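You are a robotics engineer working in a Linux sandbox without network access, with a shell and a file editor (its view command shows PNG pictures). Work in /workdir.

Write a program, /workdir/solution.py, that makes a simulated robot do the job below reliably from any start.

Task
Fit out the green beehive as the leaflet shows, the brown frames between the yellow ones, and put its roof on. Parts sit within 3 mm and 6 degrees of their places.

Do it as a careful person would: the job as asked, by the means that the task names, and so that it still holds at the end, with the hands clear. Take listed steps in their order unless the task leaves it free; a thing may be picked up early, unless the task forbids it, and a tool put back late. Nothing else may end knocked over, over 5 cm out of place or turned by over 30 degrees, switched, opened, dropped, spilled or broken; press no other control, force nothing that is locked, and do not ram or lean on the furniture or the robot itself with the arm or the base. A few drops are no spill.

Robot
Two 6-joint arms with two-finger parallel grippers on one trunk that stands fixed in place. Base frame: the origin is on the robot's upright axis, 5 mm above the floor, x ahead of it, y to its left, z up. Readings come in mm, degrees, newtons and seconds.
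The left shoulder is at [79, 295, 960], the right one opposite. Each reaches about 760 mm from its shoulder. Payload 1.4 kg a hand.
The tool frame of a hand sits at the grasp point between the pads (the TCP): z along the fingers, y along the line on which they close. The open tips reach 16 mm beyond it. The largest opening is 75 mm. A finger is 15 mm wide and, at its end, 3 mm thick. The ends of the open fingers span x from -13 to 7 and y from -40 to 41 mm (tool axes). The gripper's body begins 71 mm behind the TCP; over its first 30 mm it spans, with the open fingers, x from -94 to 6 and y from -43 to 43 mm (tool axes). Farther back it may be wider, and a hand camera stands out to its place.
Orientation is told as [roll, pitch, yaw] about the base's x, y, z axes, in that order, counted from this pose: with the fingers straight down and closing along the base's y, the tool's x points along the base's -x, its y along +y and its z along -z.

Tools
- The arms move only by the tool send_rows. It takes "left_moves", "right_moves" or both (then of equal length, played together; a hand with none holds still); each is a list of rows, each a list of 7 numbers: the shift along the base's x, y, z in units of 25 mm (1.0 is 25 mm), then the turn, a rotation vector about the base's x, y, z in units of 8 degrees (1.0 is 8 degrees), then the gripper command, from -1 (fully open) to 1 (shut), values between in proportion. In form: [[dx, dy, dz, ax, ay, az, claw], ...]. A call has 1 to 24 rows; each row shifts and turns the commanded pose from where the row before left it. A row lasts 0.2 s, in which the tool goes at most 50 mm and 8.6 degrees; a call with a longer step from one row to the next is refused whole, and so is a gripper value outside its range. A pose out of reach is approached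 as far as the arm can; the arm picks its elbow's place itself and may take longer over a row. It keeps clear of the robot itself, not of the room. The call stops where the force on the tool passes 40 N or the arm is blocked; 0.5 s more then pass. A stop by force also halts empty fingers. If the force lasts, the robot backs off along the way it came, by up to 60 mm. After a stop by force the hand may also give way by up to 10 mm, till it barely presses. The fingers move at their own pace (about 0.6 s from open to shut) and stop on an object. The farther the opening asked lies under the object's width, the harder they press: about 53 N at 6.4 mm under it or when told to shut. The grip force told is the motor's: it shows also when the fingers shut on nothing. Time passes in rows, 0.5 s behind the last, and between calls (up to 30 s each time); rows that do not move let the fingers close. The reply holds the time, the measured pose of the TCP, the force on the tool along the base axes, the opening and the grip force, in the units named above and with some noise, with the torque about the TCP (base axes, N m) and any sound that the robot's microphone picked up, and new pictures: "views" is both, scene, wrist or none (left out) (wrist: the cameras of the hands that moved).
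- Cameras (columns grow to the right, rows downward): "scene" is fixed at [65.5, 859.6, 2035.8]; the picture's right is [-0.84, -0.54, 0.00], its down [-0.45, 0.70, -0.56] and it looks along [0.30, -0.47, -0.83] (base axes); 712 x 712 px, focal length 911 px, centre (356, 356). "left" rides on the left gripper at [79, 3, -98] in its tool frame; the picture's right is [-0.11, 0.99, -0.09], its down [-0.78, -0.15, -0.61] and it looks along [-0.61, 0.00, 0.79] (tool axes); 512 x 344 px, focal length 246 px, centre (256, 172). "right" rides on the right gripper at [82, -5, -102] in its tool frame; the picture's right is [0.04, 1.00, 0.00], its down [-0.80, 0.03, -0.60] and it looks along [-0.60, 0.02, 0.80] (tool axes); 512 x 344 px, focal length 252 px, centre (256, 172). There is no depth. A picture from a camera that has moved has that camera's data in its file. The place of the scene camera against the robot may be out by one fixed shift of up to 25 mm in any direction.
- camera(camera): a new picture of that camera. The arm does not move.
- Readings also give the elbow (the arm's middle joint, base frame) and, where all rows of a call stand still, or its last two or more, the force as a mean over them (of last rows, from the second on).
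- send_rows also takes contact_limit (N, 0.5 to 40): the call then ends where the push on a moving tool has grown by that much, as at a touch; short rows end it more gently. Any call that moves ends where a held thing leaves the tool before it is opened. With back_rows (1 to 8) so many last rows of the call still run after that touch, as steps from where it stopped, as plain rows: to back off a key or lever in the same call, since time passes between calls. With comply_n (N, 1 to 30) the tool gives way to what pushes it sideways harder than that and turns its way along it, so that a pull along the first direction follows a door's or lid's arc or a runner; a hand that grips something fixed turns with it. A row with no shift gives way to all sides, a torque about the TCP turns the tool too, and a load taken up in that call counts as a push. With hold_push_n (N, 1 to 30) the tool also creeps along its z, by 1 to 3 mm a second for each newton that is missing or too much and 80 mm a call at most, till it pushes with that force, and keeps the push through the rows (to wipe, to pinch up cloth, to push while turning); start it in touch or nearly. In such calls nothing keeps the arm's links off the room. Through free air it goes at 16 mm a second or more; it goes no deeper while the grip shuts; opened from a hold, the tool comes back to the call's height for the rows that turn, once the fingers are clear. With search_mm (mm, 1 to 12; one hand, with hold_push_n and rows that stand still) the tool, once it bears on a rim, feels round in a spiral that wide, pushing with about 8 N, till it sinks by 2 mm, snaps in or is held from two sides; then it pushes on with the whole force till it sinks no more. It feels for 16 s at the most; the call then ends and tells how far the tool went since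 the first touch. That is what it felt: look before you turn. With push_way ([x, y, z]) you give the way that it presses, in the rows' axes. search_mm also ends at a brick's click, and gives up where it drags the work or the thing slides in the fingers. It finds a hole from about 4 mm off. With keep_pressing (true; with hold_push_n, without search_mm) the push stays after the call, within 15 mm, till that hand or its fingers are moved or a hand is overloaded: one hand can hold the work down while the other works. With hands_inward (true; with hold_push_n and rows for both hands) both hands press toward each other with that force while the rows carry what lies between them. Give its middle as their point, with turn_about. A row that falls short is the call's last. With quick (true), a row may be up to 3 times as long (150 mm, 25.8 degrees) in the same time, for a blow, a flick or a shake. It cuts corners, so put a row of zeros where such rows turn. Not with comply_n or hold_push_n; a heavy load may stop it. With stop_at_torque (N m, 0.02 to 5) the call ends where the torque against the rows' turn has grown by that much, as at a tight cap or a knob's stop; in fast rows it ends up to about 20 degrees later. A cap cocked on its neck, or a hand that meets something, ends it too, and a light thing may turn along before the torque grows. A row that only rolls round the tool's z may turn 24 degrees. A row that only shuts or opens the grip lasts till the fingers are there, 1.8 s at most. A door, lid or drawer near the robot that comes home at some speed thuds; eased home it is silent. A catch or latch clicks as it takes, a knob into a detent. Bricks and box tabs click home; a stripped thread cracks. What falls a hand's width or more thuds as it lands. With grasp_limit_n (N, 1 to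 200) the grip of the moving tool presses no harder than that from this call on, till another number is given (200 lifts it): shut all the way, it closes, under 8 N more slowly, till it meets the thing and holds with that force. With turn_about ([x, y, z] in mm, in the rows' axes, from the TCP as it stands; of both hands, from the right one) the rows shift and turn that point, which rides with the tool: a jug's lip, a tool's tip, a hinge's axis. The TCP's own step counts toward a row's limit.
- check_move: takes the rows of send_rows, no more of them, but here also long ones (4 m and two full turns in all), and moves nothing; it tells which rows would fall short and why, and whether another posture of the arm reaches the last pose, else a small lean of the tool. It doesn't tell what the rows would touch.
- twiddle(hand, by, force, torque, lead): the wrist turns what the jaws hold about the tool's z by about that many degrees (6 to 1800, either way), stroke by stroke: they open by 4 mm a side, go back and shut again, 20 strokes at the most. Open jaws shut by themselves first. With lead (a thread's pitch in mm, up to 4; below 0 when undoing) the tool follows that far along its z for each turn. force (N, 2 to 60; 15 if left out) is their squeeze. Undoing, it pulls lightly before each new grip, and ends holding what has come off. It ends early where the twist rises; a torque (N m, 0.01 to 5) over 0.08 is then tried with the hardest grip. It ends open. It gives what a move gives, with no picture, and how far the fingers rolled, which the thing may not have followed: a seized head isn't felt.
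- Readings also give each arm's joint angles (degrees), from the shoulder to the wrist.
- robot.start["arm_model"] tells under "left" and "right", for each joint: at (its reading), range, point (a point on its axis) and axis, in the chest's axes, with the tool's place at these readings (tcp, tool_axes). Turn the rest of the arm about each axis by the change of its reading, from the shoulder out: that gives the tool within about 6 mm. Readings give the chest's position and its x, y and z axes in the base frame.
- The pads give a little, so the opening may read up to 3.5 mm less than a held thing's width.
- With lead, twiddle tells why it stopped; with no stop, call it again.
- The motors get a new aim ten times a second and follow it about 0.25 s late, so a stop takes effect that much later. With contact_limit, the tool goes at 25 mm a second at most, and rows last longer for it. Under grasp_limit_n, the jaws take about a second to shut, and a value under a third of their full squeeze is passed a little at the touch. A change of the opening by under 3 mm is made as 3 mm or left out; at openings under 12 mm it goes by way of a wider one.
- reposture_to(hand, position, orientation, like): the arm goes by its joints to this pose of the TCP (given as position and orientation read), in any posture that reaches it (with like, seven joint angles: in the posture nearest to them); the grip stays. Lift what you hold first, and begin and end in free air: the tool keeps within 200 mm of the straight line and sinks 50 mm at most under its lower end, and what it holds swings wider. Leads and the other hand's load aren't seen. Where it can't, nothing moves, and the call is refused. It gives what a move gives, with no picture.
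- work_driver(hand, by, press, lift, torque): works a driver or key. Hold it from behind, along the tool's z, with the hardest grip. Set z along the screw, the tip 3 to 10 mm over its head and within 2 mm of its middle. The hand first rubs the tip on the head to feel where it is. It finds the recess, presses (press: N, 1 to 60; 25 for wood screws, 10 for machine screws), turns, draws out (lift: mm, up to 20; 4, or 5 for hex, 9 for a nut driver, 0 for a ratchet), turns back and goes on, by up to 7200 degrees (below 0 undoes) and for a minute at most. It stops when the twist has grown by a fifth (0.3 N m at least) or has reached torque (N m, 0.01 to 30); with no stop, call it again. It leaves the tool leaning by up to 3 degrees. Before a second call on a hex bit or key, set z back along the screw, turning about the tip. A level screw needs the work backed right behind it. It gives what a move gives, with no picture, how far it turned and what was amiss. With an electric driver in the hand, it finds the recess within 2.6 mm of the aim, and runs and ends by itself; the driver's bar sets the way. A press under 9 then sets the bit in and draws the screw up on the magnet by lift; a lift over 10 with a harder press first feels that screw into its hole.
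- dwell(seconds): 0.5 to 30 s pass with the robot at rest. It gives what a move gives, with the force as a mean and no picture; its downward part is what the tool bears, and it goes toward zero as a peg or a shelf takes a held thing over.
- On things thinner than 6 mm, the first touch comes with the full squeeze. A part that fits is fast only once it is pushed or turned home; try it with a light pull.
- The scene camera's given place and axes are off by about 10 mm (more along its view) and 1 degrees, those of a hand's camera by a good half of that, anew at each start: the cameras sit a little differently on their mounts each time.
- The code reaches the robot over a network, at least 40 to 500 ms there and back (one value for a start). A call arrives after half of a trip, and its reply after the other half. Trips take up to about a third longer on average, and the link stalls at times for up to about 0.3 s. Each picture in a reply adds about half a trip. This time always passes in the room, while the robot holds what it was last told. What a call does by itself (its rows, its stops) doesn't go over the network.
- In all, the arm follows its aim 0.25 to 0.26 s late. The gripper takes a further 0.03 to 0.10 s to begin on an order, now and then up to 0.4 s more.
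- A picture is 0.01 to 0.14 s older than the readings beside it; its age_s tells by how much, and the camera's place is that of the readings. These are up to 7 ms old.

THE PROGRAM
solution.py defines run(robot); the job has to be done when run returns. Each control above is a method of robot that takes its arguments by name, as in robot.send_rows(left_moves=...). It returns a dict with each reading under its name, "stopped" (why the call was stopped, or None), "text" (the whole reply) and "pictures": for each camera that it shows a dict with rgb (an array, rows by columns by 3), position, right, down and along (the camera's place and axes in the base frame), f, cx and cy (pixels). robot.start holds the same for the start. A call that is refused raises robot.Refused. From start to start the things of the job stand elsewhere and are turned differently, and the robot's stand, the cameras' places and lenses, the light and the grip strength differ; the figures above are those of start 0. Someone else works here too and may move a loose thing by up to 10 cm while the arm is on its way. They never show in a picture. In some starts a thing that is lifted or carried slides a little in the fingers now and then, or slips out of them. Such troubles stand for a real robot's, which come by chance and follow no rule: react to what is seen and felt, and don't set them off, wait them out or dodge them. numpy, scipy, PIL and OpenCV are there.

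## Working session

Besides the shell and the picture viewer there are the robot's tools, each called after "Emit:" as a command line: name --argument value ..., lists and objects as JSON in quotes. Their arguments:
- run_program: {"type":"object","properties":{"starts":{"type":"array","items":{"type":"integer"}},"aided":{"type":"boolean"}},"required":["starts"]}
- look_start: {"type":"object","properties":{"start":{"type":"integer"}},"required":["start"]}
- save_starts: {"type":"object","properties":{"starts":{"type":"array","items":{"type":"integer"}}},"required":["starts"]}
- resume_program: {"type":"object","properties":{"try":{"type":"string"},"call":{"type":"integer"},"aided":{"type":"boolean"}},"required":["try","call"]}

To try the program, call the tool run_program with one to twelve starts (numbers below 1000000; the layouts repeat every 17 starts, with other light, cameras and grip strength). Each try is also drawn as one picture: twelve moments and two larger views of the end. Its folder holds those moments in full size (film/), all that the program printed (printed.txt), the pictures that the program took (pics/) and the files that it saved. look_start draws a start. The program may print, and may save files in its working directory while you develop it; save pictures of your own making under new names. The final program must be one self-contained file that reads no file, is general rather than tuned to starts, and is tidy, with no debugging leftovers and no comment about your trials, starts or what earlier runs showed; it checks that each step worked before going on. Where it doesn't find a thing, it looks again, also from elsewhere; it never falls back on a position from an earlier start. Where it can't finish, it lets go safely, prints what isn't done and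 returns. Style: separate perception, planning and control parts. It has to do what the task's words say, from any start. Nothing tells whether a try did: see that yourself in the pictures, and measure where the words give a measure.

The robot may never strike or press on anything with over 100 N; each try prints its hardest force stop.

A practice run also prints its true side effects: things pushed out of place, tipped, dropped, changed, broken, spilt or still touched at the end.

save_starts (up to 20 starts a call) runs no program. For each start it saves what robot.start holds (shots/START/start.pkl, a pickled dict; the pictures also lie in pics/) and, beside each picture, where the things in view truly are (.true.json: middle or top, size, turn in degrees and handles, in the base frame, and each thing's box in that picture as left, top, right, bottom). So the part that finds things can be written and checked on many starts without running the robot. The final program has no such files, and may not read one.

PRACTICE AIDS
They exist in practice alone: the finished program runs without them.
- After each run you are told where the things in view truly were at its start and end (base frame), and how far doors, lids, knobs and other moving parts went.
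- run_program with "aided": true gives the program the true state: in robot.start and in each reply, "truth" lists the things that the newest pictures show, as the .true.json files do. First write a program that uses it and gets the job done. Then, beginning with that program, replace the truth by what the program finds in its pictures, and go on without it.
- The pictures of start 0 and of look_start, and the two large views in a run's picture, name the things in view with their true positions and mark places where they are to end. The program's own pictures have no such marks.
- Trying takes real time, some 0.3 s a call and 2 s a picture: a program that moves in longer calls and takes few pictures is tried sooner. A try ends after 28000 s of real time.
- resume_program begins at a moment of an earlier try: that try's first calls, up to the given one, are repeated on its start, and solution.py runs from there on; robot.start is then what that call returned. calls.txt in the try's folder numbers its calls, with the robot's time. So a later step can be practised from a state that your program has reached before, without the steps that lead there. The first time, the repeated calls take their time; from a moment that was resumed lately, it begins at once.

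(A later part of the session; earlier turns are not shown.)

```bash
cd /workdir; sed -n 1,400p src/d_vision.py
```

```text
# ======================================================================================================
# Perception: pictures and the edges in them
# ======================================================================================================

# A surface is a material on a face that is turned up (even index) or is not (odd index).
SURFACE_MEAN = np.array([look[side] for look in MATERIALS.values() for side in (0, 1)], np.float32)
SURFACE_SPREAD = np.repeat(np.array([look[2] for look in MATERIALS.values()], np.float32), 2, 0)
TABLE_SURFACE, ROBOT_SURFACE = 0, 2 * MATERIAL_INDEX['robot']
DEEP_SHADE = -1.7
LOOK_AXES = np.array([[1 / 3, 1, 0], [1 / 3, -1, 1], [1 / 3, 0, -1]], np.float32)


def look_of(colours):
    return np.log(np.clip(colours, 0, 1) + np.float32(0.08)) @ LOOK_AXES


class Picture:
    """A picture from a camera that sits at `mount` on `carrier`, an arm or a fixed frame."""

    def __init__(self, shot, carrier, mount, postures=None, palette=SURFACE_MEAN):
        self.colours = np.sqrt(cv2.GaussianBlur(np.asarray(shot['rgb'], np.float32) ** 2, (0, 0), 0.6)) / 255
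        self.focal, self.centre = shot['f'], np.array([shot['cx'], shot['cy']]) - 0.5
        self.size = np.array(self.colours.shape[1::-1])
        self.carrier, self.mount, self.postures = carrier, mount, postures
        self.robot_depths = np.full(self.colours.shape[:2], 1e7, np.float32)
        self.surface_mean = palette.copy()

    @property
    def pose(self):
        return self.carrier.pose @ self.mount

    def pixels(self, points):
        """Where points that are given in the camera's frame show."""
        return points[..., :2] / np.maximum(points[..., 2:], 1) * self.focal + self.centre

    def rays(self, pixels):
        return unit(np.c_[(pixels - self.centre) / self.focal, np.ones(len(pixels))])

    def shows(self, points):
        pixels = self.pixels(points)
        return (points[:, 2] > 30) & (pixels > 4).all(1) & (pixels < self.size - 5).all(1) \
            & (length(points) < self.depth_of_robot(pixels))

    def depth_of_robot(self, pixels):
        columns, rows = np.clip(pixels, 0, self.size - 1).astype(int).T
        return self.robot_depths[rows, columns]

    def sees(self, points, camera, scene):
        """Which points of the world nothing hides from the camera."""
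        visible = self.shows(carry(inverse(camera), points))
        ways = points[visible] - camera[:3, 3]
        visible[visible] = cast_rays(camera[:3, 3], unit(ways), scene)[0] > length(ways) - 3
        return visible

    def looks_at(self, points, camera):
        columns, rows = np.round(self.pixels(carry(inverse(camera), points))).astype(int).T
        return look_of(self.colours[rows, columns])

    def sample(self, pixels, manner=cv2.INTER_LINEAR):
        return cv2.remap(self.colours, pixels.astype(np.float32), None, manner, borderMode=cv2.BORDER_REPLICATE)

    def likeness(self, looks, surface):
        apart = (((looks - self.surface_mean[surface]) / SURFACE_SPREAD[surface]) ** 2).sum(-1)
        # The room and the robot count as table, so any colour is a little like it. Anything may lie in deep shade.
        anything = (surface == TABLE_SURFACE) | (looks[..., 0] < DEEP_SHADE)
        return 1 / np.square(np.square(1 + apart / 8)) + np.float32(0.06) * anything

    def rather(self, looks, surface, rival):
        """From 0 to 1: how much the looks are those of `surface` and not of `rival`."""
        own = self.likeness(looks, surface)
        return own / (own + 0.3 * self.likeness(looks, rival) + 0.04)

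    def mark_robot(self, world):
        """Notes where the robot's own parts may show, and how near."""
        view, blocks = inverse(self.pose), [carry(world.base.pose, grid(*np.linspace(*TRUNK, 9).T))]
        for arm in world.arms.values():
            blocks += [carry(arm.pose, block) for block in gripper_blocks(arm.posture.gap)]
            middles, radii = arm.balls(arm.posture.joints, arm.posture.gap)
            ahead = (carry(view, middles)[:, 2] > 1.2 * radii) & (radii > (35 if arm is self.carrier else 11.5))
            blocks += list(middles[ahead, None] + 1.05 * radii[ahead, None, None] * unit(grid(*[(-1, 0, 1)] * 3)))
        blocks = [corners[corners[:, 2] > 10] for corners in (carry(view, block) for block in blocks)]
        for corners in sorted(filter(len, blocks), key=lambda corners: -length(corners).min()):
            hull = cv2.convexHull(np.round(self.pixels(corners)).astype(np.int32))
            cv2.fillConvexPoly(self.robot_depths, hull, length(corners).min())
            cv2.polylines(self.robot_depths, [hull], True, length(corners).min(), 6)

    def learn_table_colour(self, world):
        """Takes the commonest colour that shows between the things."""
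        points, camera = grid(range(280, 760, 14), range(-450, 500, 14), [0]), self.pose
        points = points[self.sees(points, camera, [(thing, thing.pose) for thing in world.known()])]
        if len(points) > 60:
            looks = self.looks_at(points, camera)
            votes = (self.likeness(looks, TABLE_SURFACE) - 0.059) ** 0.2 * np.exp(looks[:, 0]) \
                * np.interp(world.overhang(points), (0, 100), (1, 0.2))
            apart = length((looks[::5, None] - looks)[..., 1:] / SURFACE_SPREAD[TABLE_SURFACE, 1:])
            weights = max(np.exp(-apart ** 2) * votes, key=np.sum)
            self.surface_mean[TABLE_SURFACE, 1:] = weights @ looks[:, 1:] / weights.sum()


def find_palette(world, pictures):
    """The looks of the surfaces to the camera that took the pictures. Those not seen get its colour cast."""
    scene, materials, shifts = [(thing, thing.pose) for thing in world.known()], [], []
    for picture in pictures:
        with world.at(picture.postures):
            camera = picture.pose
            picture.learn_table_colour(world)
        rays = picture.rays(grid(*(range(0, size, 4) for size in picture.size)))
        depths, surfaces, _ = cast_rays(camera[:3, 3], rays @ camera[:3, :3].T, scene)
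        points = rays * depths[:, None]
        seen = picture.shows(points)
        materials.append(surfaces[seen] // 2)
        shifts.append(picture.looks_at(points[seen], np.eye(4))[:, 1:] - SURFACE_MEAN[surfaces[seen], 1:])
    materials, shifts = np.concatenate(materials), np.vstack(shifts)
    own = {material: np.median(shifts[materials == material], 0).clip(-0.25, 0.25)
           for material in range(1, len(MATERIALS)) if (materials == material).sum() > 60}
    cast, palette = np.median([(0, 0), *own.values()], 0), SURFACE_MEAN.copy()
    palette[:, 1:] += np.repeat([0.3 * cast + 0.7 * own.get(index, cast) for index in range(len(MATERIALS))], 2, 0)
    palette[TABLE_SURFACE] = np.median([picture.surface_mean[TABLE_SURFACE] for picture in pictures], 0)
    return palette


def cast_rays(eye, rays, scene):
    """How far each ray goes among the (thing, pose) pairs of `scene`, and the surface that it meets."""
    depths = np.where(rays[:, 2] < 0, (eye[2] + 2) / np.maximum(-rays[:, 2], 1e-3), 1e6)
    normals, materials = np.tile(Z, (len(rays), 1)), np.zeros(len(rays), int)
    for thing, pose in scene:
        rotation, scale = pose[:3, :3], thing.scale
        to_middle, radius = pose[:3, 3] + rotation @ thing.shape.middle * scale - eye, thing.shape.radius * scale
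        along = rays @ to_middle
        near = np.flatnonzero((to_middle @ to_middle - along ** 2 < radius ** 2)
                              & (along > -radius) & (along - radius < depths))
        if len(near):
            depth, material, normal = thing.shape.cast((eye - pose[:3, 3]) @ rotation / scale,
                                                       rays[near] @ rotation)
            first = depth * scale < depths[near]
            near = near[first]
            depths[near], materials[near], normals[near] = depth[first] * scale, material[first], \
                normal[first] @ rotation.T
    return depths, 2 * materials + (normals[:, 2] < 0.6), normals


class Outline:
    """The edge points that a thing at `pose` would show, about `spacing` pixels apart.

    Each has its place on the thing, its pixel, a step across the edge (a pixel, or half a mm if that is
    more), the surfaces `width` steps to either side, and a weight that is small where another edge runs close by.
    """

    def __init__(self, picture, camera, thing, pose, scene, width=2.2, spacing=4.0):
        self.picture, self.thing = picture, thing
        view, eye = inverse(camera) @ pose, camera[:3, 3]
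        points, ways = thing.shape.edges(inverse(view)[:3, 3] / thing.scale)
        seen = carry(view, points * thing.scale)
        pixels = picture.pixels(seen)
        along = picture.pixels(seen + ways @ view[:3, :3].T) - pixels
        thinned = (np.arange(len(points)) * 0.618) % 1 < length(along) * Shape.SPACING / spacing
        keep = np.flatnonzero(thinned & picture.shows(seen))
        keep = keep[cast_rays(eye, unit(seen[keep]) @ camera[:3, :3].T, scene)[0] > length(seen[keep]) - 0.6]
        across = unit(along[keep]) @ [[0, 1], [-1, 0]] * np.maximum(0.5 * picture.focal / seen[keep, 2:], 1)
        probes = np.vstack([pixels[keep] + across * step for step in (-width, -0.4, 0.4, width)])
        depths, surfaces, normals = cast_rays(eye, picture.rays(probes) @ camera[:3, :3].T, scene)
        surfaces[picture.depth_of_robot(probes) < depths] = TABLE_SURFACE
        depths, surfaces, normals = depths.reshape(4, -1), surfaces.reshape(4, -1), normals.reshape(4, -1, 3)
        new_material = np.diff(surfaces // 2, axis=0) != 0
        new_face = new_material | (length(np.diff(normals, axis=0)) > 0.5)
        weights = np.where(~new_face[0] & ~new_face[2], 1, 0.25 * (new_material[1] & (new_material.sum(0) == 1)))
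        real = (new_face[1] | (np.abs(depths[1] - depths[2]) > 25)) & (weights > 0)
        self.points, self.pixels, self.across = points[keep][real], pixels[keep][real], across[real]
        self.sides, self.weights = surfaces[[0, 3]][:, real], weights[real] * np.where(new_material[1], 1, 0.5)[real]


def side_evidence(picture, sides, before, after):
    """From 0 to 1: whether these colours are those expected before and after an edge."""
    return (picture.rather(look_of(before), sides[0], sides[1]) + 0.04) \
        * (picture.rather(look_of(after), sides[1], sides[0]) + 0.04)


def rough_scores(outline, pixels, width):
    """For many placings (rows of `pixels`) of an outline: the summed evidence of edges within `width`."""
    before, after = (outline.picture.sample(pixels + side * width * outline.across) for side in BOTH_WAYS)
    contrast = (length(before - after) / (0.25 + np.maximum(before, after).max(-1))) ** 2
    return (side_evidence(outline.picture, outline.sides, before, after) * contrast / (contrast + 0.01)) \
        @ outline.weights


class Matches:
    """The few best edges that the picture has across each point of an outline, up to `reach` pixels off."""

    def __init__(self, outline, reach):
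        self.outline, self.gauge = outline, outline.across / length(outline.across)[:, None] ** 2
        step = 0.5 if reach < 8 else 1.0
        rim = round(2.5 / step)
        offsets = np.arange(-int(reach / step) - rim, int(reach / step) + rim + 1) * step
        line = outline.pixels[:, None] + outline.across[:, None] * offsets[:, None]
        along = outline.across[:, None, ::-1] * (1, -1)
        colours = sum(outline.picture.sample(line + along * aside, cv2.INTER_CUBIC) for aside in (-1.2, 0, 1.2)) / 3
        # A lens blurs the light, which is about the square of the colour, so an edge lies where that is steepest.
        slope, light_slope = (length(np.gradient(values, step, axis=1)) for values in (colours, colours ** 2))
        before, here, after = (light_slope[:, rim + i:len(offsets) - rim + i] for i in (-1, 0, 1))
        contrast = (slope / (0.25 + colours.max(2)))[:, rim:-rim] ** 2
        evidence = side_evidence(outline.picture, outline.sides[..., None], colours[:, :-2 * rim],
                                 colours[:, 2 * rim:])
        evidence *= contrast / (contrast + 0.002) * (here >= before) * (here > after)
        peaks = offsets[rim:-rim] + step * np.clip((before - after) / np.minimum(before + after - 2 * here, -1e-9),
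                                                   -1, 1) / 2
        self.lit = np.interp(colours.mean(2).max(1), (0.08, 0.2), (0, 1))
        best = np.argsort(-evidence, 1)[:, :4]
        self.offsets, self.evidence = np.take_along_axis(peaks, best, 1), np.take_along_axis(evidence, best, 1)

    def pull(self, pixels, blur):
        """For the points now at `pixels`: how far off the edges lie, and how much each counts."""
        misses = self.offsets - ((pixels - self.outline.pixels) * self.gauge).sum(1)[:, None]
        odds = self.evidence * np.exp(-0.5 * (misses / blur) ** 2)
        total = odds.sum(1)
        return (odds * misses).sum(1) / (total + 1e-12), total / (total + 0.1) * self.outline.weights

    def slopes(self, seen):
        """How far across its edge each point moves in the picture for a mm in the camera's frame."""
        gauge = self.gauge
        return np.c_[gauge, -(gauge * seen[:, :2]).sum(1) / seen[:, 2]] * self.outline.picture.focal / seen[:, 2:]


def find_camera_mount(shots, told):
    """Where a hand's camera sits in the tool frame, from pictures of its open fingers."""
    picture = Picture({**shots[0], 'rgb': np.mean([shot['rgb'] for shot in shots], 0)}, None, told)
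    z, back, front, thickness = FINGER[:-1].T
    rim = np.vstack([np.c_[front, FULL_GAP / 2 + thickness, z][::-1], np.c_[back, 0 * z + FULL_GAP / 2, z][:5]])
    half = np.vstack([np.linspace(a, b, 9)[1:-1] for a, b in zip(rim, rim[1:])])
    ways = np.repeat(unit(np.diff(rim, axis=0)), 7, 0)
    points, ways = np.vstack([half, half * (1, -1, 1)]), np.vstack([ways, ways * (-1, 1, -1)])

    def outline_from(mount):
        pixels, ahead = (picture.pixels(carry(inverse(mount), spots)) for spots in (points, points + ways))
        return SimpleNamespace(picture=picture, pixels=pixels, across=unit(ahead - pixels) @ [[0, 1], [-1, 0]],
                               sides=np.tile([[ROBOT_SURFACE], [TABLE_SURFACE]], len(points)),
                               weights=np.ones(len(points)))

    mounts = placed(grid(np.arange(-22, 23, 2), np.arange(-14, 15, 2), np.arange(-22, 23, 2))) @ told
    mount = mounts[rough_scores(outline_from(told), picture.pixels(carry(inverse(mounts), points)), 4).argmax()]
    stiffness = np.diag([6.0 ** -2] * 3 + [(0.3 * DEG) ** -2] * 3)
    for reach in (7, 3):
        matches = Matches(outline_from(mount), reach)
        for blur in np.geomspace(0.5 * reach, 0.8, 6):
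            seen = carry(inverse(mount), points)
            misses, weights = matches.pull(picture.pixels(seen), blur)
            slopes = -np.c_[matches.slopes(seen), np.cross(seen, matches.slopes(seen))]
            weighted = slopes.T * weights * 0.3 / blur ** 2
            mount = mount @ moved(np.linalg.solve(weighted @ slopes + stiffness,
                                                  weighted @ misses - stiffness @ twist_of(inverse(told) @ mount)))
    return mount


# ======================================================================================================
# Perception: following the things, and finding them
# ======================================================================================================

# The share of a thing's edge points that is found: it is fair if the thing is where it is thought to be.
POOR, FAIR, GOOD, FINE = 0.45, 0.62, 0.69, 0.76


@dataclass
class Support:
    """How many edge points of a thing were expected in the lit parts of a picture, and how many were found."""
    expected: float = 0.0
    found: float = 0.0

    def __add__(self, other):
        return Support(self.expected + other.expected, self.found + other.found)

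    @property
    def share(self):
        return self.found / (self.expected + 2)

    @property
    def merit(self):
        return self.found - 0.6 * self.expected

    def under(self, share):
        return self.expected > 20 and self.share < share

    def beats(self, other, margin=0.08):
        return self.share > max(other.share + margin, 0.55) and self.found > other.found + 40 * margin


def total(supports):
    return sum(supports, Support())


def support_for(things, findings):
    """The things' summed Support in the findings of several pictures."""
    return total(finding.get(thing, Support()) for finding in findings for thing in things)


class Tracker:
    """Corrects the belief by the edges that a picture shows."""

    def __init__(self, world):
        self.world, self.belief = world, world.belief
        self.random = np.random.default_rng(0)

    def outlines(self, picture, things, **manner):
        camera, poses = picture.pose, {thing: thing.pose for thing in self.world.known()}
        outlines = [Outline(picture, camera, thing, poses[thing], poses.items(), **manner) for thing in things]
        return [outline for outline in outlines if outline.weights.sum() > 4]

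    def absorb(self, picture, things=None, least_share=0.35):
        """Returns each thing's Support. A picture that fits badly as a whole leaves the belief as it was."""
        with self.world.at(picture.postures):
            outlines = self.outlines(picture, things or self.world.known())
            links = {outline.thing: self._link(picture, outline.thing) for outline in outlines}
            doubts = {outline.thing: self._doubt(outline, links[outline.thing]) for outline in outlines}
            before, supports, things = self.belief.mean.copy(), {}, list(links)
            if not things:
                return supports
            if max(doubts.values()) > 4:
                self._align_roughly(picture, {thing: links[thing] for thing in things if doubts[thing] > 3},
                                    max(doubts.values()))
            for reach in (7, 3):
                matches = [Matches(outline, reach) for outline in self.outlines(picture, things)]
                for blur in np.geomspace(0.45 * reach, 0.8, 5):
                    gain = self._step(picture, matches, links, blur, before, supports)
                things = [thing for thing in things if supports.get(thing, Support()).share > 0.25]
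            if total(supports.values()).share > least_share:
                self.belief.cov = (gain + gain.T) / 2
            else:
                self.belief.mean = before
            return supports

    def _link(self, picture, thing):
        """How the thing's pose against the camera, about its middle, and its size go with the unknowns."""
        motion = adjoint(inverse(thing.middle_pose)) @ (thing.jacobian() - picture.carrier.jacobian())
        return np.vstack([motion, self.belief.columns(thing.scale_slot, [[1]])])

    def _doubt(self, outline, link):
        """By about how many pixels the outline may be off."""
        thing, picture = outline.thing, outline.picture
        variances = np.diag(link @ self.belief.cov @ link.T)
        spread = np.sqrt(variances[:3].sum() + variances[3:].sum() * thing.shape.radius ** 2 / 2)
        return spread * picture.focal / max(length(thing.middle - picture.pose[:3, 3]), thing.shape.radius)

    def _align_roughly(self, picture, links, doubt):
        """Moves the mean to the best of many draws from the belief, drawn ever closer round the best."""
        values, vectors = np.linalg.eigh(self.belief.cov)
        root, view = vectors * np.sqrt(np.maximum(values, 0)), inverse(picture.pose)
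        spread, best = 1.2, np.zeros((1, len(root)))
        outlines = self.outlines(picture, list(links), width=4, spacing=9)
        while spread * doubt > 1.5:
            draws = np.vstack([best, np.resize(best, (400, len(root)))
                               + spread * self.random.normal(size=(400, len(root))) @ root.T])
            scores = np.zeros(len(draws))
            for outline in outlines:
                thing, changes = outline.thing, draws @ links[outline.thing].T
                points = outline.points * (thing.scale + changes[:, 6:, None]) - thing.shape.middle * thing.scale
                pixels = picture.pixels(carry(view @ thing.middle_pose @ moved(changes[:, :6]), points))
                scores += rough_scores(outline, pixels, np.clip(0.4 * spread * doubt, 2.5, 8))
            spread, best = 0.6 * spread, draws[np.argsort(-scores)[:8]]
        self.belief.mean = self.belief.mean + best[0]

    def _step(self, picture, all_matches, links, blur, before, supports):
        """One Gauss-Newton step of the Kalman update; returns the covariance that would follow."""
        belief, view = self.belief, inverse(picture.pose)
        information, push = np.zeros_like(belief.cov), np.zeros_like(before)
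        for matches in all_matches:
            outline, thing = matches.outline, matches.outline.thing
            to_camera, arms = view @ thing.middle_pose, (outline.points - thing.shape.middle) * thing.scale
            seen = carry(to_camera, arms)
            misses, weights = matches.pull(picture.pixels(seen), blur)
            supports[thing] = Support(outline.weights @ matches.lit, weights @ matches.lit)
            slopes = matches.slopes(seen) @ to_camera[:3, :3]
            slopes = np.c_[slopes, np.cross(arms, slopes), (slopes * outline.points).sum(1)]
            weighted = slopes.T * weights / blur ** 2
            # The edge points of one thing err together by this much, however many they are.
            common = (0.15 + 0.2 * length(to_camera[:3, 3]) / picture.focal) \
                / np.r_[1, 1, 1, [thing.shape.radius] * 3, thing.shape.radius / 2]
            weighted = links[thing].T @ np.linalg.solve(np.eye(7) + weighted @ slopes * common ** 2, weighted)
            information += weighted @ slopes @ links[thing]
            push += weighted @ misses
        gain = np.linalg.solve(np.eye(len(before)) + belief.cov @ information, belief.cov)
        belief.mean = before + gain @ (push + information @ (belief.mean - before))
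        return gain


WORK_AREA = np.array([[200.0, -620], [860, 680]])
UPRIGHT = np.eye(4)[None]


def around(point, reach):
    return point[:2] + np.array([[-reach], [reach]])


class Finder:
    """Looks in some pictures for a thing, with all that rests in it, where the belief does not have it."""

    CELL = 5.0
    FREEDOM = np.array([1, 1, 0, 0, 0, 1])

    def __init__(self, tracker, thing, pictures, least_share=0.6):
        self.world, self.tracker, self.thing, self.least_share = tracker.world, tracker, thing, least_share
```

```bash
cd /workdir; sed -n 400,776p src/d_vision.py
```

```text
        self.world, self.tracker, self.thing, self.least_share = tracker.world, tracker, thing, least_share
        self.step = 2 + thing.shape.radius / 18
        self.doubt = self.FREEDOM * np.repeat((self.step, 6), 3)
        start = self.world.save()
        thing.put(np.eye(4), np.zeros(6))
        self.group = {member: member.pose for member in self.world.family(thing)}
        self.world.restore(start)
        self.scene = [(other, other.pose) for other in self.world.known() if other not in self.group]
        self.cameras = {}
        for picture in pictures:
            with self.world.at(picture.postures):
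                self.cameras[picture] = picture.pose
        self.world.restore(start)

    def find(self, area=WORK_AREA, rests=UPRIGHT, beacon=None):
        """Puts the thing where the pictures show it and returns True, or changes nothing.

        `rests` are the ways in which it may lie on the table. It is sought where the colour of `beacon`
        shows, which is the thing itself or the one in its middle.
        """
        fits = []
        for guess, views in self._guesses(area, rests, beacon or self.thing):
            about = placed(carry(guess, self.thing.shape.core[None] * self.thing.scale)[0])
            fits += [self._fit(pose, views) for pose in (guess, about @ turned(2, np.pi) @ inverse(about) @ guess)]
            if max(support.share for support, _ in fits) > FINE:
                break
        return self._take_best(fits)

    def find_shifted(self):
        """Like `find`, for a thing that somebody has pushed along the table."""
        rest, spacing = self.thing.pose, 10 * self.step
        shifts = np.arange(-round(110 / spacing), round(110 / spacing) + 1) * spacing
        guesses = [self._best_pose(self.thing.middle + shift, rest, [0]) for shift in grid(shifts, shifts, [0])]
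        return self._take_best([self._fit(pose, views) for score, pose, views in
                                sorted(guesses, key=lambda guess: -guess[0])[:2] if score > 0.1])

    def find_at(self, poses):
        """Like `find`, for a thing that must be very near one of some poses."""
        self.doubt, self.least_share = self.doubt / 3, POOR
        return self._take_best([self._fit(pose, self._best_views(pose[:3, 3])) for pose in poses])

    def _on_ground(self, points):
        return points * (1, 1, 0)

    def _take_best(self, fits):
        least_found = max(15, self.thing.shape.radius * min(len(self.cameras) / 4, 1))
        fits = [fit for fit in fits if fit[0].share > self.least_share and fit[0].found > least_found]
        if fits:
            self.world.restore(max(fits, key=lambda fit: fit[0].merit)[1])
            for member in self.group:
                member.misses = 0
        return bool(fits)

    def _fit(self, guess, views):
        """The support that a guess finds, and the belief that would follow from it. Any one view may mislead."""
        world, thing, start = self.world, self.thing, self.world.save()
        best, pose, fitted = Support(), guess, start
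        for turn in range(3):
            thing.put(pose if turn == 2 else guess, np.zeros(6))
            thing.loosen(self.doubt, placed(thing.middle))
            support = total(total(self.tracker.absorb(picture, list(self.group)).values())
                            for picture in views[turn:] + views[:turn])
            if support.found > best.found:
                best, pose, fitted = support, thing.pose, world.save()
            world.restore(start)
            if not POOR < best.share < FINE:
                break
        return Support() if self._fill(pose, views) < 0.3 or self._cuts_into_others(pose) else best, fitted

    def _fill(self, pose, views):
        """From 0 to 1: how well the colours within the outline are those of the thing."""
        thing, votes = self.thing, [0]
        points = carry(pose, grid(*np.linspace(*thing.shape.bounds, 9)[1:-1].T) * thing.scale)
        for picture in views:
            camera = self.cameras[picture]
            seen = points[picture.shows(carry(inverse(camera), points))]
            rays = unit(seen - camera[:3, 3])
            far, behind, _ = cast_rays(camera[:3, 3], rays, self.scene)
            near, surfaces, _ = cast_rays(camera[:3, 3], rays, [(member, pose @ place)
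                                                                for member, place in self.group.items()])
            votes += list(picture.rather(picture.looks_at(seen, camera), surfaces, behind)[near < far - 1])
        return np.mean(votes)

    def _cuts_into_others(self, pose):
        twins = [place for other, place in self.scene if other.shape.radius == self.thing.shape.radius]
        return any(overlap(self.thing, pose, other, place) > 3 for other, place in self.scene) \
            or any(length((pose - place)[:3, 3]) < 10 for place in twins)

    def _guesses(self, area, rests, beacon):
        """Likely poses, the better ones sooner, each with the pictures that show it well."""
        ranked = [self._spots(beacon, rest @ self.group[beacon], area) for rest in rests]
        for first in range(0, 12, 3):
            guesses = [self._best_pose(spot, rest) for rest, spots in zip(rests, ranked)
                       for spot in spots[first:first + 3]]
            for score, pose, views in sorted(guesses, key=lambda guess: -guess[0])[:3]:
                if score > 0.1:
                    yield pose, views

    def _spots(self, thing, pose, area):
        """Places where the colour of the thing's first solid shows at that solid's height."""
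        shape, surface = thing.shape, 2 * thing.shape.material[0]
        corners = carry(pose, grid(*zip(shape.low[0], shape.high[0])) * thing.scale)
        xs, ys = (np.arange(low, high, self.CELL) for low, high in area.T)
        points = self._on_ground(grid(xs, ys, [0])) + corners[:, 2].max() * Z
        votes, counts = np.zeros(len(points)), np.full(len(points), 0.5)
        for picture, camera in self.cameras.items():
            index = np.flatnonzero(picture.shows(carry(inverse(camera), points)))
            ways = points[index] - camera[:3, 3]
            depths, behind, _ = cast_rays(camera[:3, 3], unit(ways), self.scene)
            looks, open_to_view = picture.looks_at(points[index], camera), depths > length(ways) - 3
            own = np.maximum(picture.likeness(looks, surface), 0.5 * picture.likeness(looks, surface + 1))
            votes[index] += open_to_view * own / (own + 2 * picture.likeness(looks, behind) + 0.1)
            counts[index] += open_to_view
        size = np.sqrt(np.ptp(corners[:, :2], axis=0).prod())
        inner, outer = (np.divide(*(cv2.GaussianBlur(sums.reshape(len(xs), -1), (0, 0), blur / self.CELL).ravel()
                                    for sums in (votes, counts))) for blur in (size / 3, size))
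        # The more of the kit is known, the less likely the rest lies far outside of it.
        beyond = self.world.overhang(points) - 40 * (len(self.world.things) - len(self.scene))
        heat, spots = (inner - outer) * np.interp(beyond, (0, 100), (1, 0.3)), []
        while len(spots) < 12 and heat.max() > 0.006:
            spots.append(points[heat.argmax()])
            heat[length(points - spots[-1]) < 0.5 * size + 15] = 0
        return spots

    def _best_views(self, spot):
        """Four pictures that show the spot large, and from different sides."""
        pictures, cameras = list(self.cameras), np.array(list(self.cameras.values()))
        round_it = spot + grid((-1, 0, 1), (-1, 0, 1), [0]) * self.thing.shape.radius / 2
        ways = cameras[:, :3, 3] - spot
        worth = np.array([picture.sees(round_it, camera, self.scene).mean() ** 2 * picture.focal
                          for picture, camera in self.cameras.items()]) / length(ways) * (0.5 + unit(ways)[:, 2])
        views = []
        while len(views) < 4 and worth.max() > 0:
            views.append(pictures[worth.argmax()])
            worth *= np.minimum(length(unit(ways) - unit(ways)[worth.argmax()]) / 0.7, 1)
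        return views

    def _best_pose(self, spot, rest, headings=np.arange(0, 360, 15) * DEG):
        """Tries the headings and a grid of shifts round the spot."""
        shape, views, step = self.thing.shape, self._best_views(spot), self.step
        shifts = grid(range(-5, 6), range(-5, 6), [0]) * step
        rest = placed(carry(rest, shape.core[None] * self.thing.scale)[0] * (-1, -1, 0)) @ rest
        symmetric = (shape.kind == POST).all() and abs(rest[2, 2]) > 0.9
        best, foot = (0, None, views), np.median(self._on_ground(spot + shifts), 0)
        for heading in headings[:1 if symmetric else None]:
            pose = placed(foot) @ turned(2, heading) @ rest
            members = [(member, pose @ place) for member, place in self.group.items()]
            found, expected = np.zeros(len(shifts)), 6
            for picture in views[:3]:
                camera = self.cameras[picture]
                width = np.clip(0.8 * step * picture.focal / length(spot - camera[:3, 3]), 2.5, 7)
                for member, place in members:
                    outline = Outline(picture, camera, member, place, members + self.scene, width, 2 * width)
                    if len(outline.points):
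                        seen = carry(inverse(camera), carry(place, outline.points * member.scale) + shifts[:, None])
                        found += rough_scores(outline, picture.pixels(seen), width)
                        expected += outline.weights.sum()
            if found.max() / expected > best[0]:
                best = found.max() / expected, placed(shifts[found.argmax()]) @ pose, views
        return best


class FallenFinder(Finder):
    """Looks for a thing that may lie on any of its sides, and on other things."""

    FREEDOM = np.array([1, 1, 1, 1.3, 1.3, 1])

    def find_near(self, reach):
        thing = self.thing
        rests = [placed(-carry(turn, thing.skin)[:, 2].min() * Z) @ turn for turn in thing.shape.rests()]
        if not self.find(around(thing.middle, reach), rests):
            return False
        thing.put(thing.pose, np.full(6, 1.5), self.world.bearer(thing, thing.pose, -2.5), placed(thing.middle))
        return True

    def _on_ground(self, points):
        sky = points.mean(0) + 1e4 * Z
        rays = unit(points - sky)
        return sky + rays * np.minimum(cast_rays(sky, rays, self.scene)[0], -sky[2] / rays[:, 2])[:, None]


class Inventory:
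    """Finds the whole kit as it is laid out before the job."""

    ORDER = ('hive', 'crown board', 'feeder', 'rack', 'roof', 'landing board', 'feed bung', 'cell plug',
             'entrance slide', 'vent slide', 'entrance slide', 'holder', 'float')
    HANGING = (0.6, 1.5, 0.5, 0.2, 0.4, 0.6)

    def __init__(self, eyes):
        self.eyes, self.world, self.tracker = eyes, eyes.world, eyes.tracker
        self.first_doubt = self.world.belief.cov.copy()

    def missing(self):
        return (name for name in self.ORDER if not self.world[name].known)

    def complete(self, pictures, least_share):
        searches = {'rack': self._find_rack, 'entrance slide': self._find_slide, 'vent slide': self._find_slide,
                    'holder': self._find_holder}
        for name in self.missing():
            found = searches.get(name, Finder.find)(Finder(self.tracker, self.world[name], pictures, least_share))
            self.world.note_table()
            if found and name in ('hive', 'rack'):
                self._refit(pictures)
        self._refit(pictures)

    def _refit(self, pictures):
        """Searching reads the same pictures many times, so the belief is built anew from one reading."""
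        self.world.belief.cov = self.first_doubt.copy()
        for thing in self.world.known():
            if thing.parent is self.world['rack']:
                thing.put(thing.parent.pose @ thing.anchor, self.HANGING, thing.parent, thing.middle_pose)
            else:
                thing.loosen((2, 2, 0.7, 1, 1, 2) if 'slide' in thing.name else (5, 5, 0, 0, 0, 2))
        for picture in sorted(pictures, key=self._edge_count, reverse=True):
            self.tracker.absorb(picture, least_share=0.55)
        self.eyes.learn_colours(pictures)

    def _edge_count(self, picture):
        with self.world.at(picture.postures):
            return sum(outline.weights.sum() for outline in self.tracker.outlines(picture, self.world.known()))

    def _find_rack(self, finder):
        rack, frames, excluder = finder.thing, self.world.named('any frame'), self.world['excluder']
        rack.put(np.eye(4), np.zeros(6))
        for part, place in zip(frames + [excluder], [(-76, 0, 20), (-38, 0, 20), (38, 0, 20), (76, 0, 20), (0, 0, 9)]):
            part.put(placed(np.multiply(place, part.scale)), self.HANGING, rack)
        rack.anchor = None
        if not Finder(self.tracker, rack, finder.cameras, finder.least_share).find(beacon=excluder):
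            return False
        top_bar = grid((-3, 3), range(-50, 51, 10), [106])
        frames.sort(key=lambda frame: self._yellowness(frame, top_bar, 'brown', finder.cameras))
        for frame, name in zip(frames, ['brood frame'] * 2 + ['honey frame'] * 2):
            frame.name = name
        return True

    def _yellowness(self, thing, spots, rival, cameras):
        """From -1 to 1: how much more some spots on the thing look yellow than like the rival material."""
        points = carry(thing.pose, spots * thing.scale)
        scene, votes = [(other, other.pose) for other in self.world.known()], [0]
        yellow, rival = 2 * MATERIAL_INDEX['yellow'], 2 * MATERIAL_INDEX[rival]
        for picture, camera in cameras.items():
            looks = picture.looks_at(points[picture.sees(points, camera, scene)], camera)
            votes += list(picture.rather(looks, yellow, rival) - picture.rather(looks, rival, yellow))
        return np.mean(votes)

    def _slides(self):
        return [thing for thing in self.world.known() if 'slide' in thing.name]

    def _find_slide(self, finder):
        """The slides stand near each other on the holder's base, in its slot or beside it."""
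        areas = [around(slide.middle, 90) for slide in self._slides()] + [WORK_AREA]
        if not any(finder.find(area, placed([6 * Z])) for area in areas):
            return False
        entrance, vent = self.world['entrance slide'], self.world['vent slide']
        knob = grid((-4, 0, 4), range(-19, 0, 3), [59.5])
        yellowness = [self._yellowness(each, knob, 'vent', finder.cameras) if each.known else 0
                      for each in (entrance, vent)]
        if yellowness[0] < yellowness[1]:
            entrance.name, vent.name = vent.name, entrance.name
        return True

    def _find_holder(self, finder):
        """The holder looks much like a shadow, so it is sought only right under the row of slides."""
        slides = self._slides()
        if len(slides) < 2:
            return False
        first, second = (slide.middle * (1, 1, 0) for slide in slides)
        headings = np.arctan2(*(second - first)[1::-1]) + np.array([0, np.pi])
        if not finder.find_at(placed((first + second) / 2) @ turned(2, headings) @ placed(5 * Y)):
            return False
        for slide in slides:
            slide.put(slide.pose, (1, 1, 0.7, 1, 1, 2), finder.thing)
        return True


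class Eyes:
    """Takes pictures and keeps the belief up to date with them."""

    def __init__(self, robot, world):
        self.robot, self.world, self.tracker = robot, world, Tracker(world)
        told = world.base.pose @ read_camera(robot.start['pictures']['scene'])
        world.scene_camera.put(told, (14, 14, 18, 0.8, 0.8, 0.8), world.base)
        self.palettes, self.unseen = {}, set()

    def learn_colours(self, pictures):
        for carrier in {picture.carrier for picture in pictures}:
            taken = [picture for picture in pictures if picture.carrier is carrier]
            self.palettes[carrier] = find_palette(self.world, taken)
            for picture in taken:
                picture.surface_mean[2:] = self.palettes[carrier][2:]

    def shoot(self, camera):
        postures = {hand: arm.posture for hand, arm in self.world.arms.items()}
        return {**self.robot.camera(camera=camera)['pictures'][camera], 'camera': camera, 'postures': postures}

    def develop(self, shot):
        arm = self.world.arms.get(shot['camera'])
        carrier, mount = (arm, arm.camera_mount) if arm else (self.world.scene_camera, np.eye(4))
        picture = Picture(shot, carrier, mount, shot['postures'], self.palettes.get(carrier, SURFACE_MEAN))
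        with self.world.at(picture.postures):
            picture.mark_robot(self.world)
            picture.learn_table_colour(self.world)
        return picture

    def picture(self, camera):
        return self.develop(self.shoot(camera))

    def look(self, arms, needed=()):
        """Takes in pictures from the arms' cameras. The needed things are sought harder than the others."""
        pictures = [self.picture(arm.hand) for arm in arms]
        findings, strays = self._follow(pictures, needed), []
        for thing in self.world.known():
            support = support_for([thing], findings)
            if any(support_for([thing], [each]).under(POOR) for each in findings):
                thing.misses += 1
            elif support.share > 0.55:
                thing.misses = 0
            if thing.parent is None and thing.misses < 4 and support.under(0.58 if thing in needed else 0.4):
                strays.append(thing)
        if strays:
            self._find_shifted(strays, pictures + [self.picture('scene')])

    def check_table(self):
        """Lets the scene camera tell what has been moved. It is too far off to refine the rest."""
        picture, start = self.picture('scene'), self.world.save()
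        supports = self.tracker.absorb(picture)
        self.world.restore(start)
        unseen = {thing for thing, support in supports.items() if thing.parent is None and support.under(0.35)}
        self._find_shifted(unseen - self.unseen, [picture])
        self.unseen = unseen

    def examine(self, thing, pictures, seat=None):
        """Returns the thing's Support. It counts as in the seat unless the pictures clearly say otherwise."""
        world, start = self.world, self.world.save()
        support = support_for([thing], self._follow(pictures, thing.stack))
        if seat:
            elsewhere = world.save()
            world.restore(start)
            thing.put(seat.pose_for(thing, world), np.zeros(6), world[seat.host])
            thing.stir(1)
            seated = support_for([thing], self._follow(pictures, thing.stack[1:]))
            trace('examine', f'{support.share:.2f}/{support.expected:.0f} {seated.share:.2f}/{seated.expected:.0f}')
            if not support.beats(seated):
                return seated
            world.restore(elsewhere)
        return support

    def search(self, thing, pictures, reach):
        """Whether the pictures show the thing in a new place."""
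        return thing.parent is None and Finder(self.tracker, thing, pictures, GOOD).find_shifted() \
            or FallenFinder(self.tracker, thing, pictures, GOOD).find_near(reach)

    def doubtful(self, things, pictures):
        findings = self._follow(pictures, ())
        return [thing for thing in things if support_for([thing], findings).under(FAIR)]

    def _follow(self, pictures, needed):
        """What the tracker finds in each picture. Needed things that fit badly may have slid, seldom by much."""
        world, start = self.world, self.world.save()
        findings, best = [self.tracker.absorb(picture) for picture in pictures], world.save()
        for amount, share, margin in ((3, FAIR + 0.03, 0.08), (10, POOR + 0.05, 0.15)):
            slid = [thing for thing in needed if any(support_for([thing], [each]).under(share) for each in findings)]
            if slid:
                world.restore(start)
                for thing in slid:
                    thing.stir(amount)
                trial = [self.tracker.absorb(picture) for picture in pictures]
                if support_for(slid, trial).beats(support_for(slid, findings), margin):
                    findings, best = trial, world.save()
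        world.restore(best)
        return findings

    def _find_shifted(self, things, pictures):
        for thing in things:
            was = thing.middle
            found = Finder(self.tracker, thing, pictures).find_shifted()
            trace('shifted?', thing.name, len(pictures), found, (thing.middle - was).round())
```

```bash
cd /workdir; cat src/c_belief.py
```

```text
# ======================================================================================================
# Perception: what is believed about the arms, the cameras and the things
# ======================================================================================================

USUAL_TABLE_HEIGHT = 740.0


class Belief:
    """The mean and covariance of all unknowns. Each owner of some of them holds a slot."""

    def __init__(self):
        self.mean, self.cov = np.zeros(0), np.zeros((0, 0))

    def add(self, spread, mean=0.0):
        first = len(self.mean)
        self.mean = np.r_[self.mean, np.broadcast_to(mean, len(spread))]
        self.cov = block_diag(self.cov, np.diag(np.square(spread)))
        return slice(first, len(self.mean))

    def fade(self, slot, kept, fresh):
        """Keeps the share `kept` of a slot's value and adds the covariance `fresh`."""
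        self.mean[slot] *= kept
        self.cov[slot] *= kept
        self.cov[:, slot] *= kept
        self.cov[slot, slot] += fresh

    def observe(self, slopes, misses, noise):
        """Takes in measurements, told by how much they miss what was expected."""
        doubt = slopes @ self.cov @ slopes.T + noise
        gain = np.linalg.solve(doubt, slopes @ self.cov).T
        self.mean, self.cov = self.mean + gain @ misses, self.cov - gain @ doubt @ gain.T

    def columns(self, slot, block):
        out = np.zeros((len(block), len(self.mean)))
        out[:, slot] = block
        return out


class Frame:
    """An uncertain pose, fixed to its parent or, with none, to the table."""

    def __init__(self, belief):
        self.belief, self.slot = belief, belief.add(np.zeros(6))
        self.parent, self.anchor = None, None

    @property
    def known(self):
        return self.anchor is not None and (self.parent is None or self.parent.known)

    @property
    def local_pose(self):
        return self.anchor @ moved(self.belief.mean[self.slot])

    @property
    def pose(self):
        return self.parent.pose @ self.local_pose if self.parent else self.local_pose

    def jacobian(self):
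        """How the frame moves in the world, as a twist, with each unknown."""
        own = self.belief.columns(self.slot, adjoint(self.pose))
        return own + self.parent.jacobian() if self.parent else own

    def put(self, pose, spread, parent=None, about=None):
        self.parent, self.anchor = parent, inverse(parent.pose) @ pose if parent else pose
        self.belief.fade(self.slot, 0, 0)
        self.loosen(spread, about)

    def loosen(self, spread, about=None):
        """Adds doubt, in mm and degrees, along the axes of `about`; else along the world's axes."""
        about = placed(self.pose[:3, 3]) if about is None else about
        root = adjoint(inverse(self.pose) @ about) * np.multiply(spread, [1, 1, 1, DEG, DEG, DEG])
        self.belief.fade(self.slot, 1, root @ root.T)


class Thing(Frame):
    def __init__(self, belief, name, scale_slot):
        super().__init__(belief)
        self.name, self.scale_slot = name, scale_slot
        self.misses = 0

    @property
    def shape(self):
        return SHAPES[self.name]

    @property
    def scale(self):
        return self.belief.mean[self.scale_slot][0]

    @property
    def skin(self):
        return self.shape.skin * self.scale

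    @property
    def corners(self):
        return grid(*self.shape.bounds.T) * self.scale

    @property
    def middle_pose(self):
        return self.pose @ placed(self.shape.middle * self.scale)

    @property
    def middle(self):
        return self.middle_pose[:3, 3]

    @property
    def stack(self):
        """The thing with all that it rests on."""
        return [self] + (self.parent.stack if isinstance(self.parent, Thing) else [])

    def stir(self, amount):
        """Adds the doubt, of about so many mm, that comes of being held or touched."""
        if isinstance(self.parent, ArmModel):
            self.loosen(amount * np.array([1, 0.3, 1, 0.5, 1.5, 0.5]), self.parent.pose @ placed(PAD_MIDDLE))
        else:
            tips, turns = 0.5 * (self.parent is not None), 45 / self.shape.radius
            self.loosen(amount * np.array([1, 1, tips, tips * turns, tips * turns, turns]), placed(self.middle))


def overlap(first, first_pose, second, second_pose):
    """How deep two things at these poses reach into each other; below 0, how far they are apart."""
    pairs = (first, first_pose), (second, second_pose)
    return -min(solid.shape.distance(carry(inverse(place) @ pose, thing.skin) / solid.scale).min()
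                for (thing, pose), (solid, place) in (pairs, pairs[::-1]))


@dataclass
class Posture:
    joints: np.ndarray
    gap: float
    play: float = 0.0  # where in its free play the first joint lies, from -1 to 1
    strain: np.ndarray = 0.0  # the torques that the joints bear beside the arm's weight


class ArmModel:
    """Where an arm truly is, given its readings. As a frame it stands for the tool."""

    WOBBLE = np.r_[[1.3] * 3, [0.2 * DEG] * 3]
    PLAY = 0.15 * DEG
    GIVE = np.array([0, 0.045, 0.025, 0.45, 0.6, 0]) * DEG  # for a N m
    known = True

    def __init__(self, belief, hand, base):
        self.belief, self.hand = belief, hand
        self.foot = Frame(belief)
        self.foot.put(base.pose @ placed(SHOULDERS[hand]) @ turned(1, -0.7 * DEG), (15, 10, 6, 0.2, 0.5, 0.1), base)
        self.zeros = belief.add(np.array([0.6, 0.6, 0.5, 3, 2.2, 2.5]) * DEG)
        self.give = belief.add(np.array([0, 0.03, 0.03, 0.25, 0.3, 0]) * DEG, self.GIVE)
        self.play = belief.add([0.08 * DEG], self.PLAY)
        self.tool_error = belief.add([1.5] * 3 + [0.4 * DEG] * 3, (0.6, 0, -1, 0, 0, 0))
        self.wobble = belief.add(self.WOBBLE)
        self.posture = None
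        self.camera_mount = None

    def trust_reading(self):
        """The errors of the foot and the joints mostly cancel at the fingertips, in an easy posture."""
        read = self.foot.parent.pose @ placed(SHOULDERS[self.hand]) @ link_frames(self.posture.joints)[6]
        slopes = (adjoint(placed(-read[:3, 3])) @ (self.jacobian() - self.foot.parent.jacobian()))[:3]
        self.belief.observe(slopes, (read - self.pose)[:3, 3], np.diag([3, 5, 3]) ** 2)

    def take_posture(self, posture):
        """The error that the model leaves is alike in postures that are near each other."""
        if self.posture is not None:
            way = length(posture.joints - self.posture.joints)
            kept = np.exp(-way ** 2 - 0.06 * min(1, way / (0.5 * DEG)))
            self.belief.fade(self.wobble, kept, np.diag((1 - kept ** 2) * self.WOBBLE ** 2))
        self.posture = posture

    def _bend(self, joints):
        mean, torques = self.belief.mean, gravity_torques(link_frames(joints))
        bend = mean[self.zeros] + mean[self.give] * (torques + self.posture.strain)
        bend[..., 0] += mean[self.play][0] * self.posture.play
        bend[..., 3:5] += 0.1 * DEG * np.tanh(torques[..., 3:5] / 0.03)
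        return bend

    def _tool_offset(self):
        return moved(self.belief.mean[self.tool_error] + self.belief.mean[self.wobble])

    def frames(self, joints):
        frames = self.foot.pose @ link_frames(joints + self._bend(joints))
        frames[..., 6, :, :] = frames[..., 6, :, :] @ self._tool_offset()
        return frames

    def joints_for(self, tool):
        """The readings at which the tool truly has these poses."""
        true = solve_joints(inverse(self.foot.pose) @ tool @ inverse(self._tool_offset()))
        return true - self._bend(true - self._bend(true))

    @property
    def pose(self):
        return self.frames(self.posture.joints)[6]

    def jacobian(self):
        frames = self.frames(self.posture.joints)
        twists, out = joint_twists(frames).T, self.foot.jacobian()
        out[:, self.zeros] = twists
        out[:, self.give] = twists * (gravity_torques(frames) + self.posture.strain)
        out[:, self.play] = twists[:, :1] * self.posture.play
        out[:, self.tool_error] = out[:, self.wobble] = adjoint(frames[6])
        return out

    def velocities(self, spots):
        """For each joint: how points of the world that ride on the tool move as it turns."""
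        twists = joint_twists(self.frames(self.posture.joints))[:, None]
        return twists[..., :3] + np.cross(twists[..., 3:], spots)

    def balls(self, joints, gap):
        """Middles and radii of balls that fill the arm; those of the links come first."""
        frames = self.frames(joints)
        groups = {**LINK_BALLS, 6: gripper_balls(gap, self.camera_mount[:3, 3])}
        middles = [carry(frames[..., link, :, :], balls[:, :3]) for link, balls in groups.items()]
        return np.concatenate(middles, -2), np.concatenate([balls[:, 3] for balls in groups.values()])


class World:
    """The robot and the things on the table."""

    def __init__(self):
        self.belief = belief = Belief()
        self.base = Frame(belief)
        self.base.put(placed(-USUAL_TABLE_HEIGHT * Z), (0, 0, 12, 0, 0, 0))
        self.arms = {hand: ArmModel(belief, hand, self.base) for hand in SIDES}
        self.scene_camera = Frame(belief)
        kit_scale, holder_scale = belief.add([0.05], 1), belief.add([0.05], 1)
        names = [name for name in SHAPES if 'frame' not in name] + ['any frame'] * 4
        self.things = [Thing(belief, name, holder_scale if name == 'holder' else kit_scale) for name in names]
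        self.table = np.array([[400.0, 0], [500, -200], [500, 200]])  # corners of what is known to be table

    def __getitem__(self, name):
        return self.named(name)[0]

    def named(self, name):
        return [thing for thing in self.things if thing.name == name]

    def known(self):
        return [thing for thing in self.things if thing.known]

    def family(self, parent):
        """A thing with all that rests in or on it."""
        return [parent] + [thing for child in self.known() if child.parent is parent
                           for thing in self.family(child)]

    def overlaps(self, thing, pose):
        """How deep the thing, at that pose, would reach into each of its neighbours."""
        middle = carry(pose, thing.corners).mean(0)
        return {other: overlap(thing, pose, other, other.pose) for other in self.known() if thing not in other.stack
                and length(other.middle - middle) < 1.1 * (other.shape.radius + thing.shape.radius)}

    def bearer(self, thing, pose, least_depth):
        """The biggest neighbour into which the thing, at that pose, would reach so deep; or None."""
        return max((other for other, depth in self.overlaps(thing, pose).items() if depth > least_depth),
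                   key=lambda other: other.shape.radius, default=None)

    def let_fall(self, thing):
        """Puts a thing where it would come to rest if it fell straight down."""
        for drop in np.arange(0, max(carry(thing.pose, thing.skin)[:, 2].min(), 1), 2):
            bearer = self.bearer(thing, placed(-(drop + 3) * Z) @ thing.pose, 2.5)
            if bearer:
                break
        thing.put(placed(-drop * Z) @ thing.pose, np.zeros(6), bearer)
        thing.loosen((4, 4, 3, 3, 3, 5), placed(thing.middle))

    def note_table(self):
        """Wherever things stand, there is table."""
        corners = [carry(thing.pose, thing.corners)[:, :2] for thing in self.known() if thing.parent is None]
        self.table = cv2.convexHull(np.vstack(corners + [self.table]).astype(np.float32))[:, 0]

    def overhang(self, points):
        """How far points lie beyond what is known to be table."""
        sides = unit(np.roll(self.table, -1, 0) - self.table) @ [[0, -1], [1, 0]]
        return (points[..., :2] @ sides.T - (self.table * sides).sum(1)).max(-1)

    def held_by(self, arm):
        return next((thing for thing in self.known() if thing.parent is arm), None)

    def other(self, arm):
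        return next(other for other in self.arms.values() if other is not arm)

    def save(self):
        return self.belief.mean.copy(), self.belief.cov.copy(), [(t.parent, t.anchor) for t in self.things]

    def restore(self, saved):
        self.belief.mean, self.belief.cov = saved[0].copy(), saved[1].copy()
        for thing, (parent, anchor) in zip(self.things, saved[2]):
            thing.parent, thing.anchor = parent, anchor

    @contextmanager
    def supposing(self, thing, pose):
        """Thinks of a thing as standing elsewhere for a while."""
        now = self.save()
        thing.put(pose, np.zeros(6))
        try:
            yield
        finally:
            self.restore(now)

    @contextmanager
    def at(self, postures):
        """Thinks of the arms as in these postures for a while."""
        now = {hand: arm.posture for hand, arm in self.arms.items()}
        for hand, arm in self.arms.items():
            arm.take_posture(postures[hand])
        try:
            yield
        finally:
            for hand, arm in self.arms.items():
                arm.take_posture(now[hand])


def read_tool(reply, hand):
    """The tool pose as the motors tell it, from the foot of the arm."""
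    rotation = Rotation.from_euler('xyz', reply[hand + '_orientation'], degrees=True).as_matrix()
    return placed(reply[hand + '_position'] - SHOULDERS[hand], rotation @ np.diag([-1, 1, -1]))


def read_joints(reply, hand):
    """The joint angles, made finer than their rounded readings with the help of the tool's."""
    side, angles = SIDES[hand], reply[hand + '_joint angles']
    joints = DEG * np.array([-side * angles[0], angles[1], angles[3], angles[4],
                             side * (angles[5] - 90), side * angles[6]])
    frames = link_frames(joints)
    weights = np.array([10, 10, 10, 1e3, 1e3, 1e3])
    slopes = joint_twists(inverse(frames[6]) @ frames) * weights
    miss = twist_of(inverse(frames[6]) @ read_tool(reply, hand)) * weights
    return joints + np.linalg.solve(slopes @ slopes.T + 2e6 * np.eye(6), slopes @ miss)


def read_camera(shot):
    """The pose that a picture's data give its camera in the base frame."""
    axes = np.transpose([shot['right'], shot['down'], shot['along']])
    return placed(shot['position'], Rotation.from_matrix(axes).as_matrix())
```

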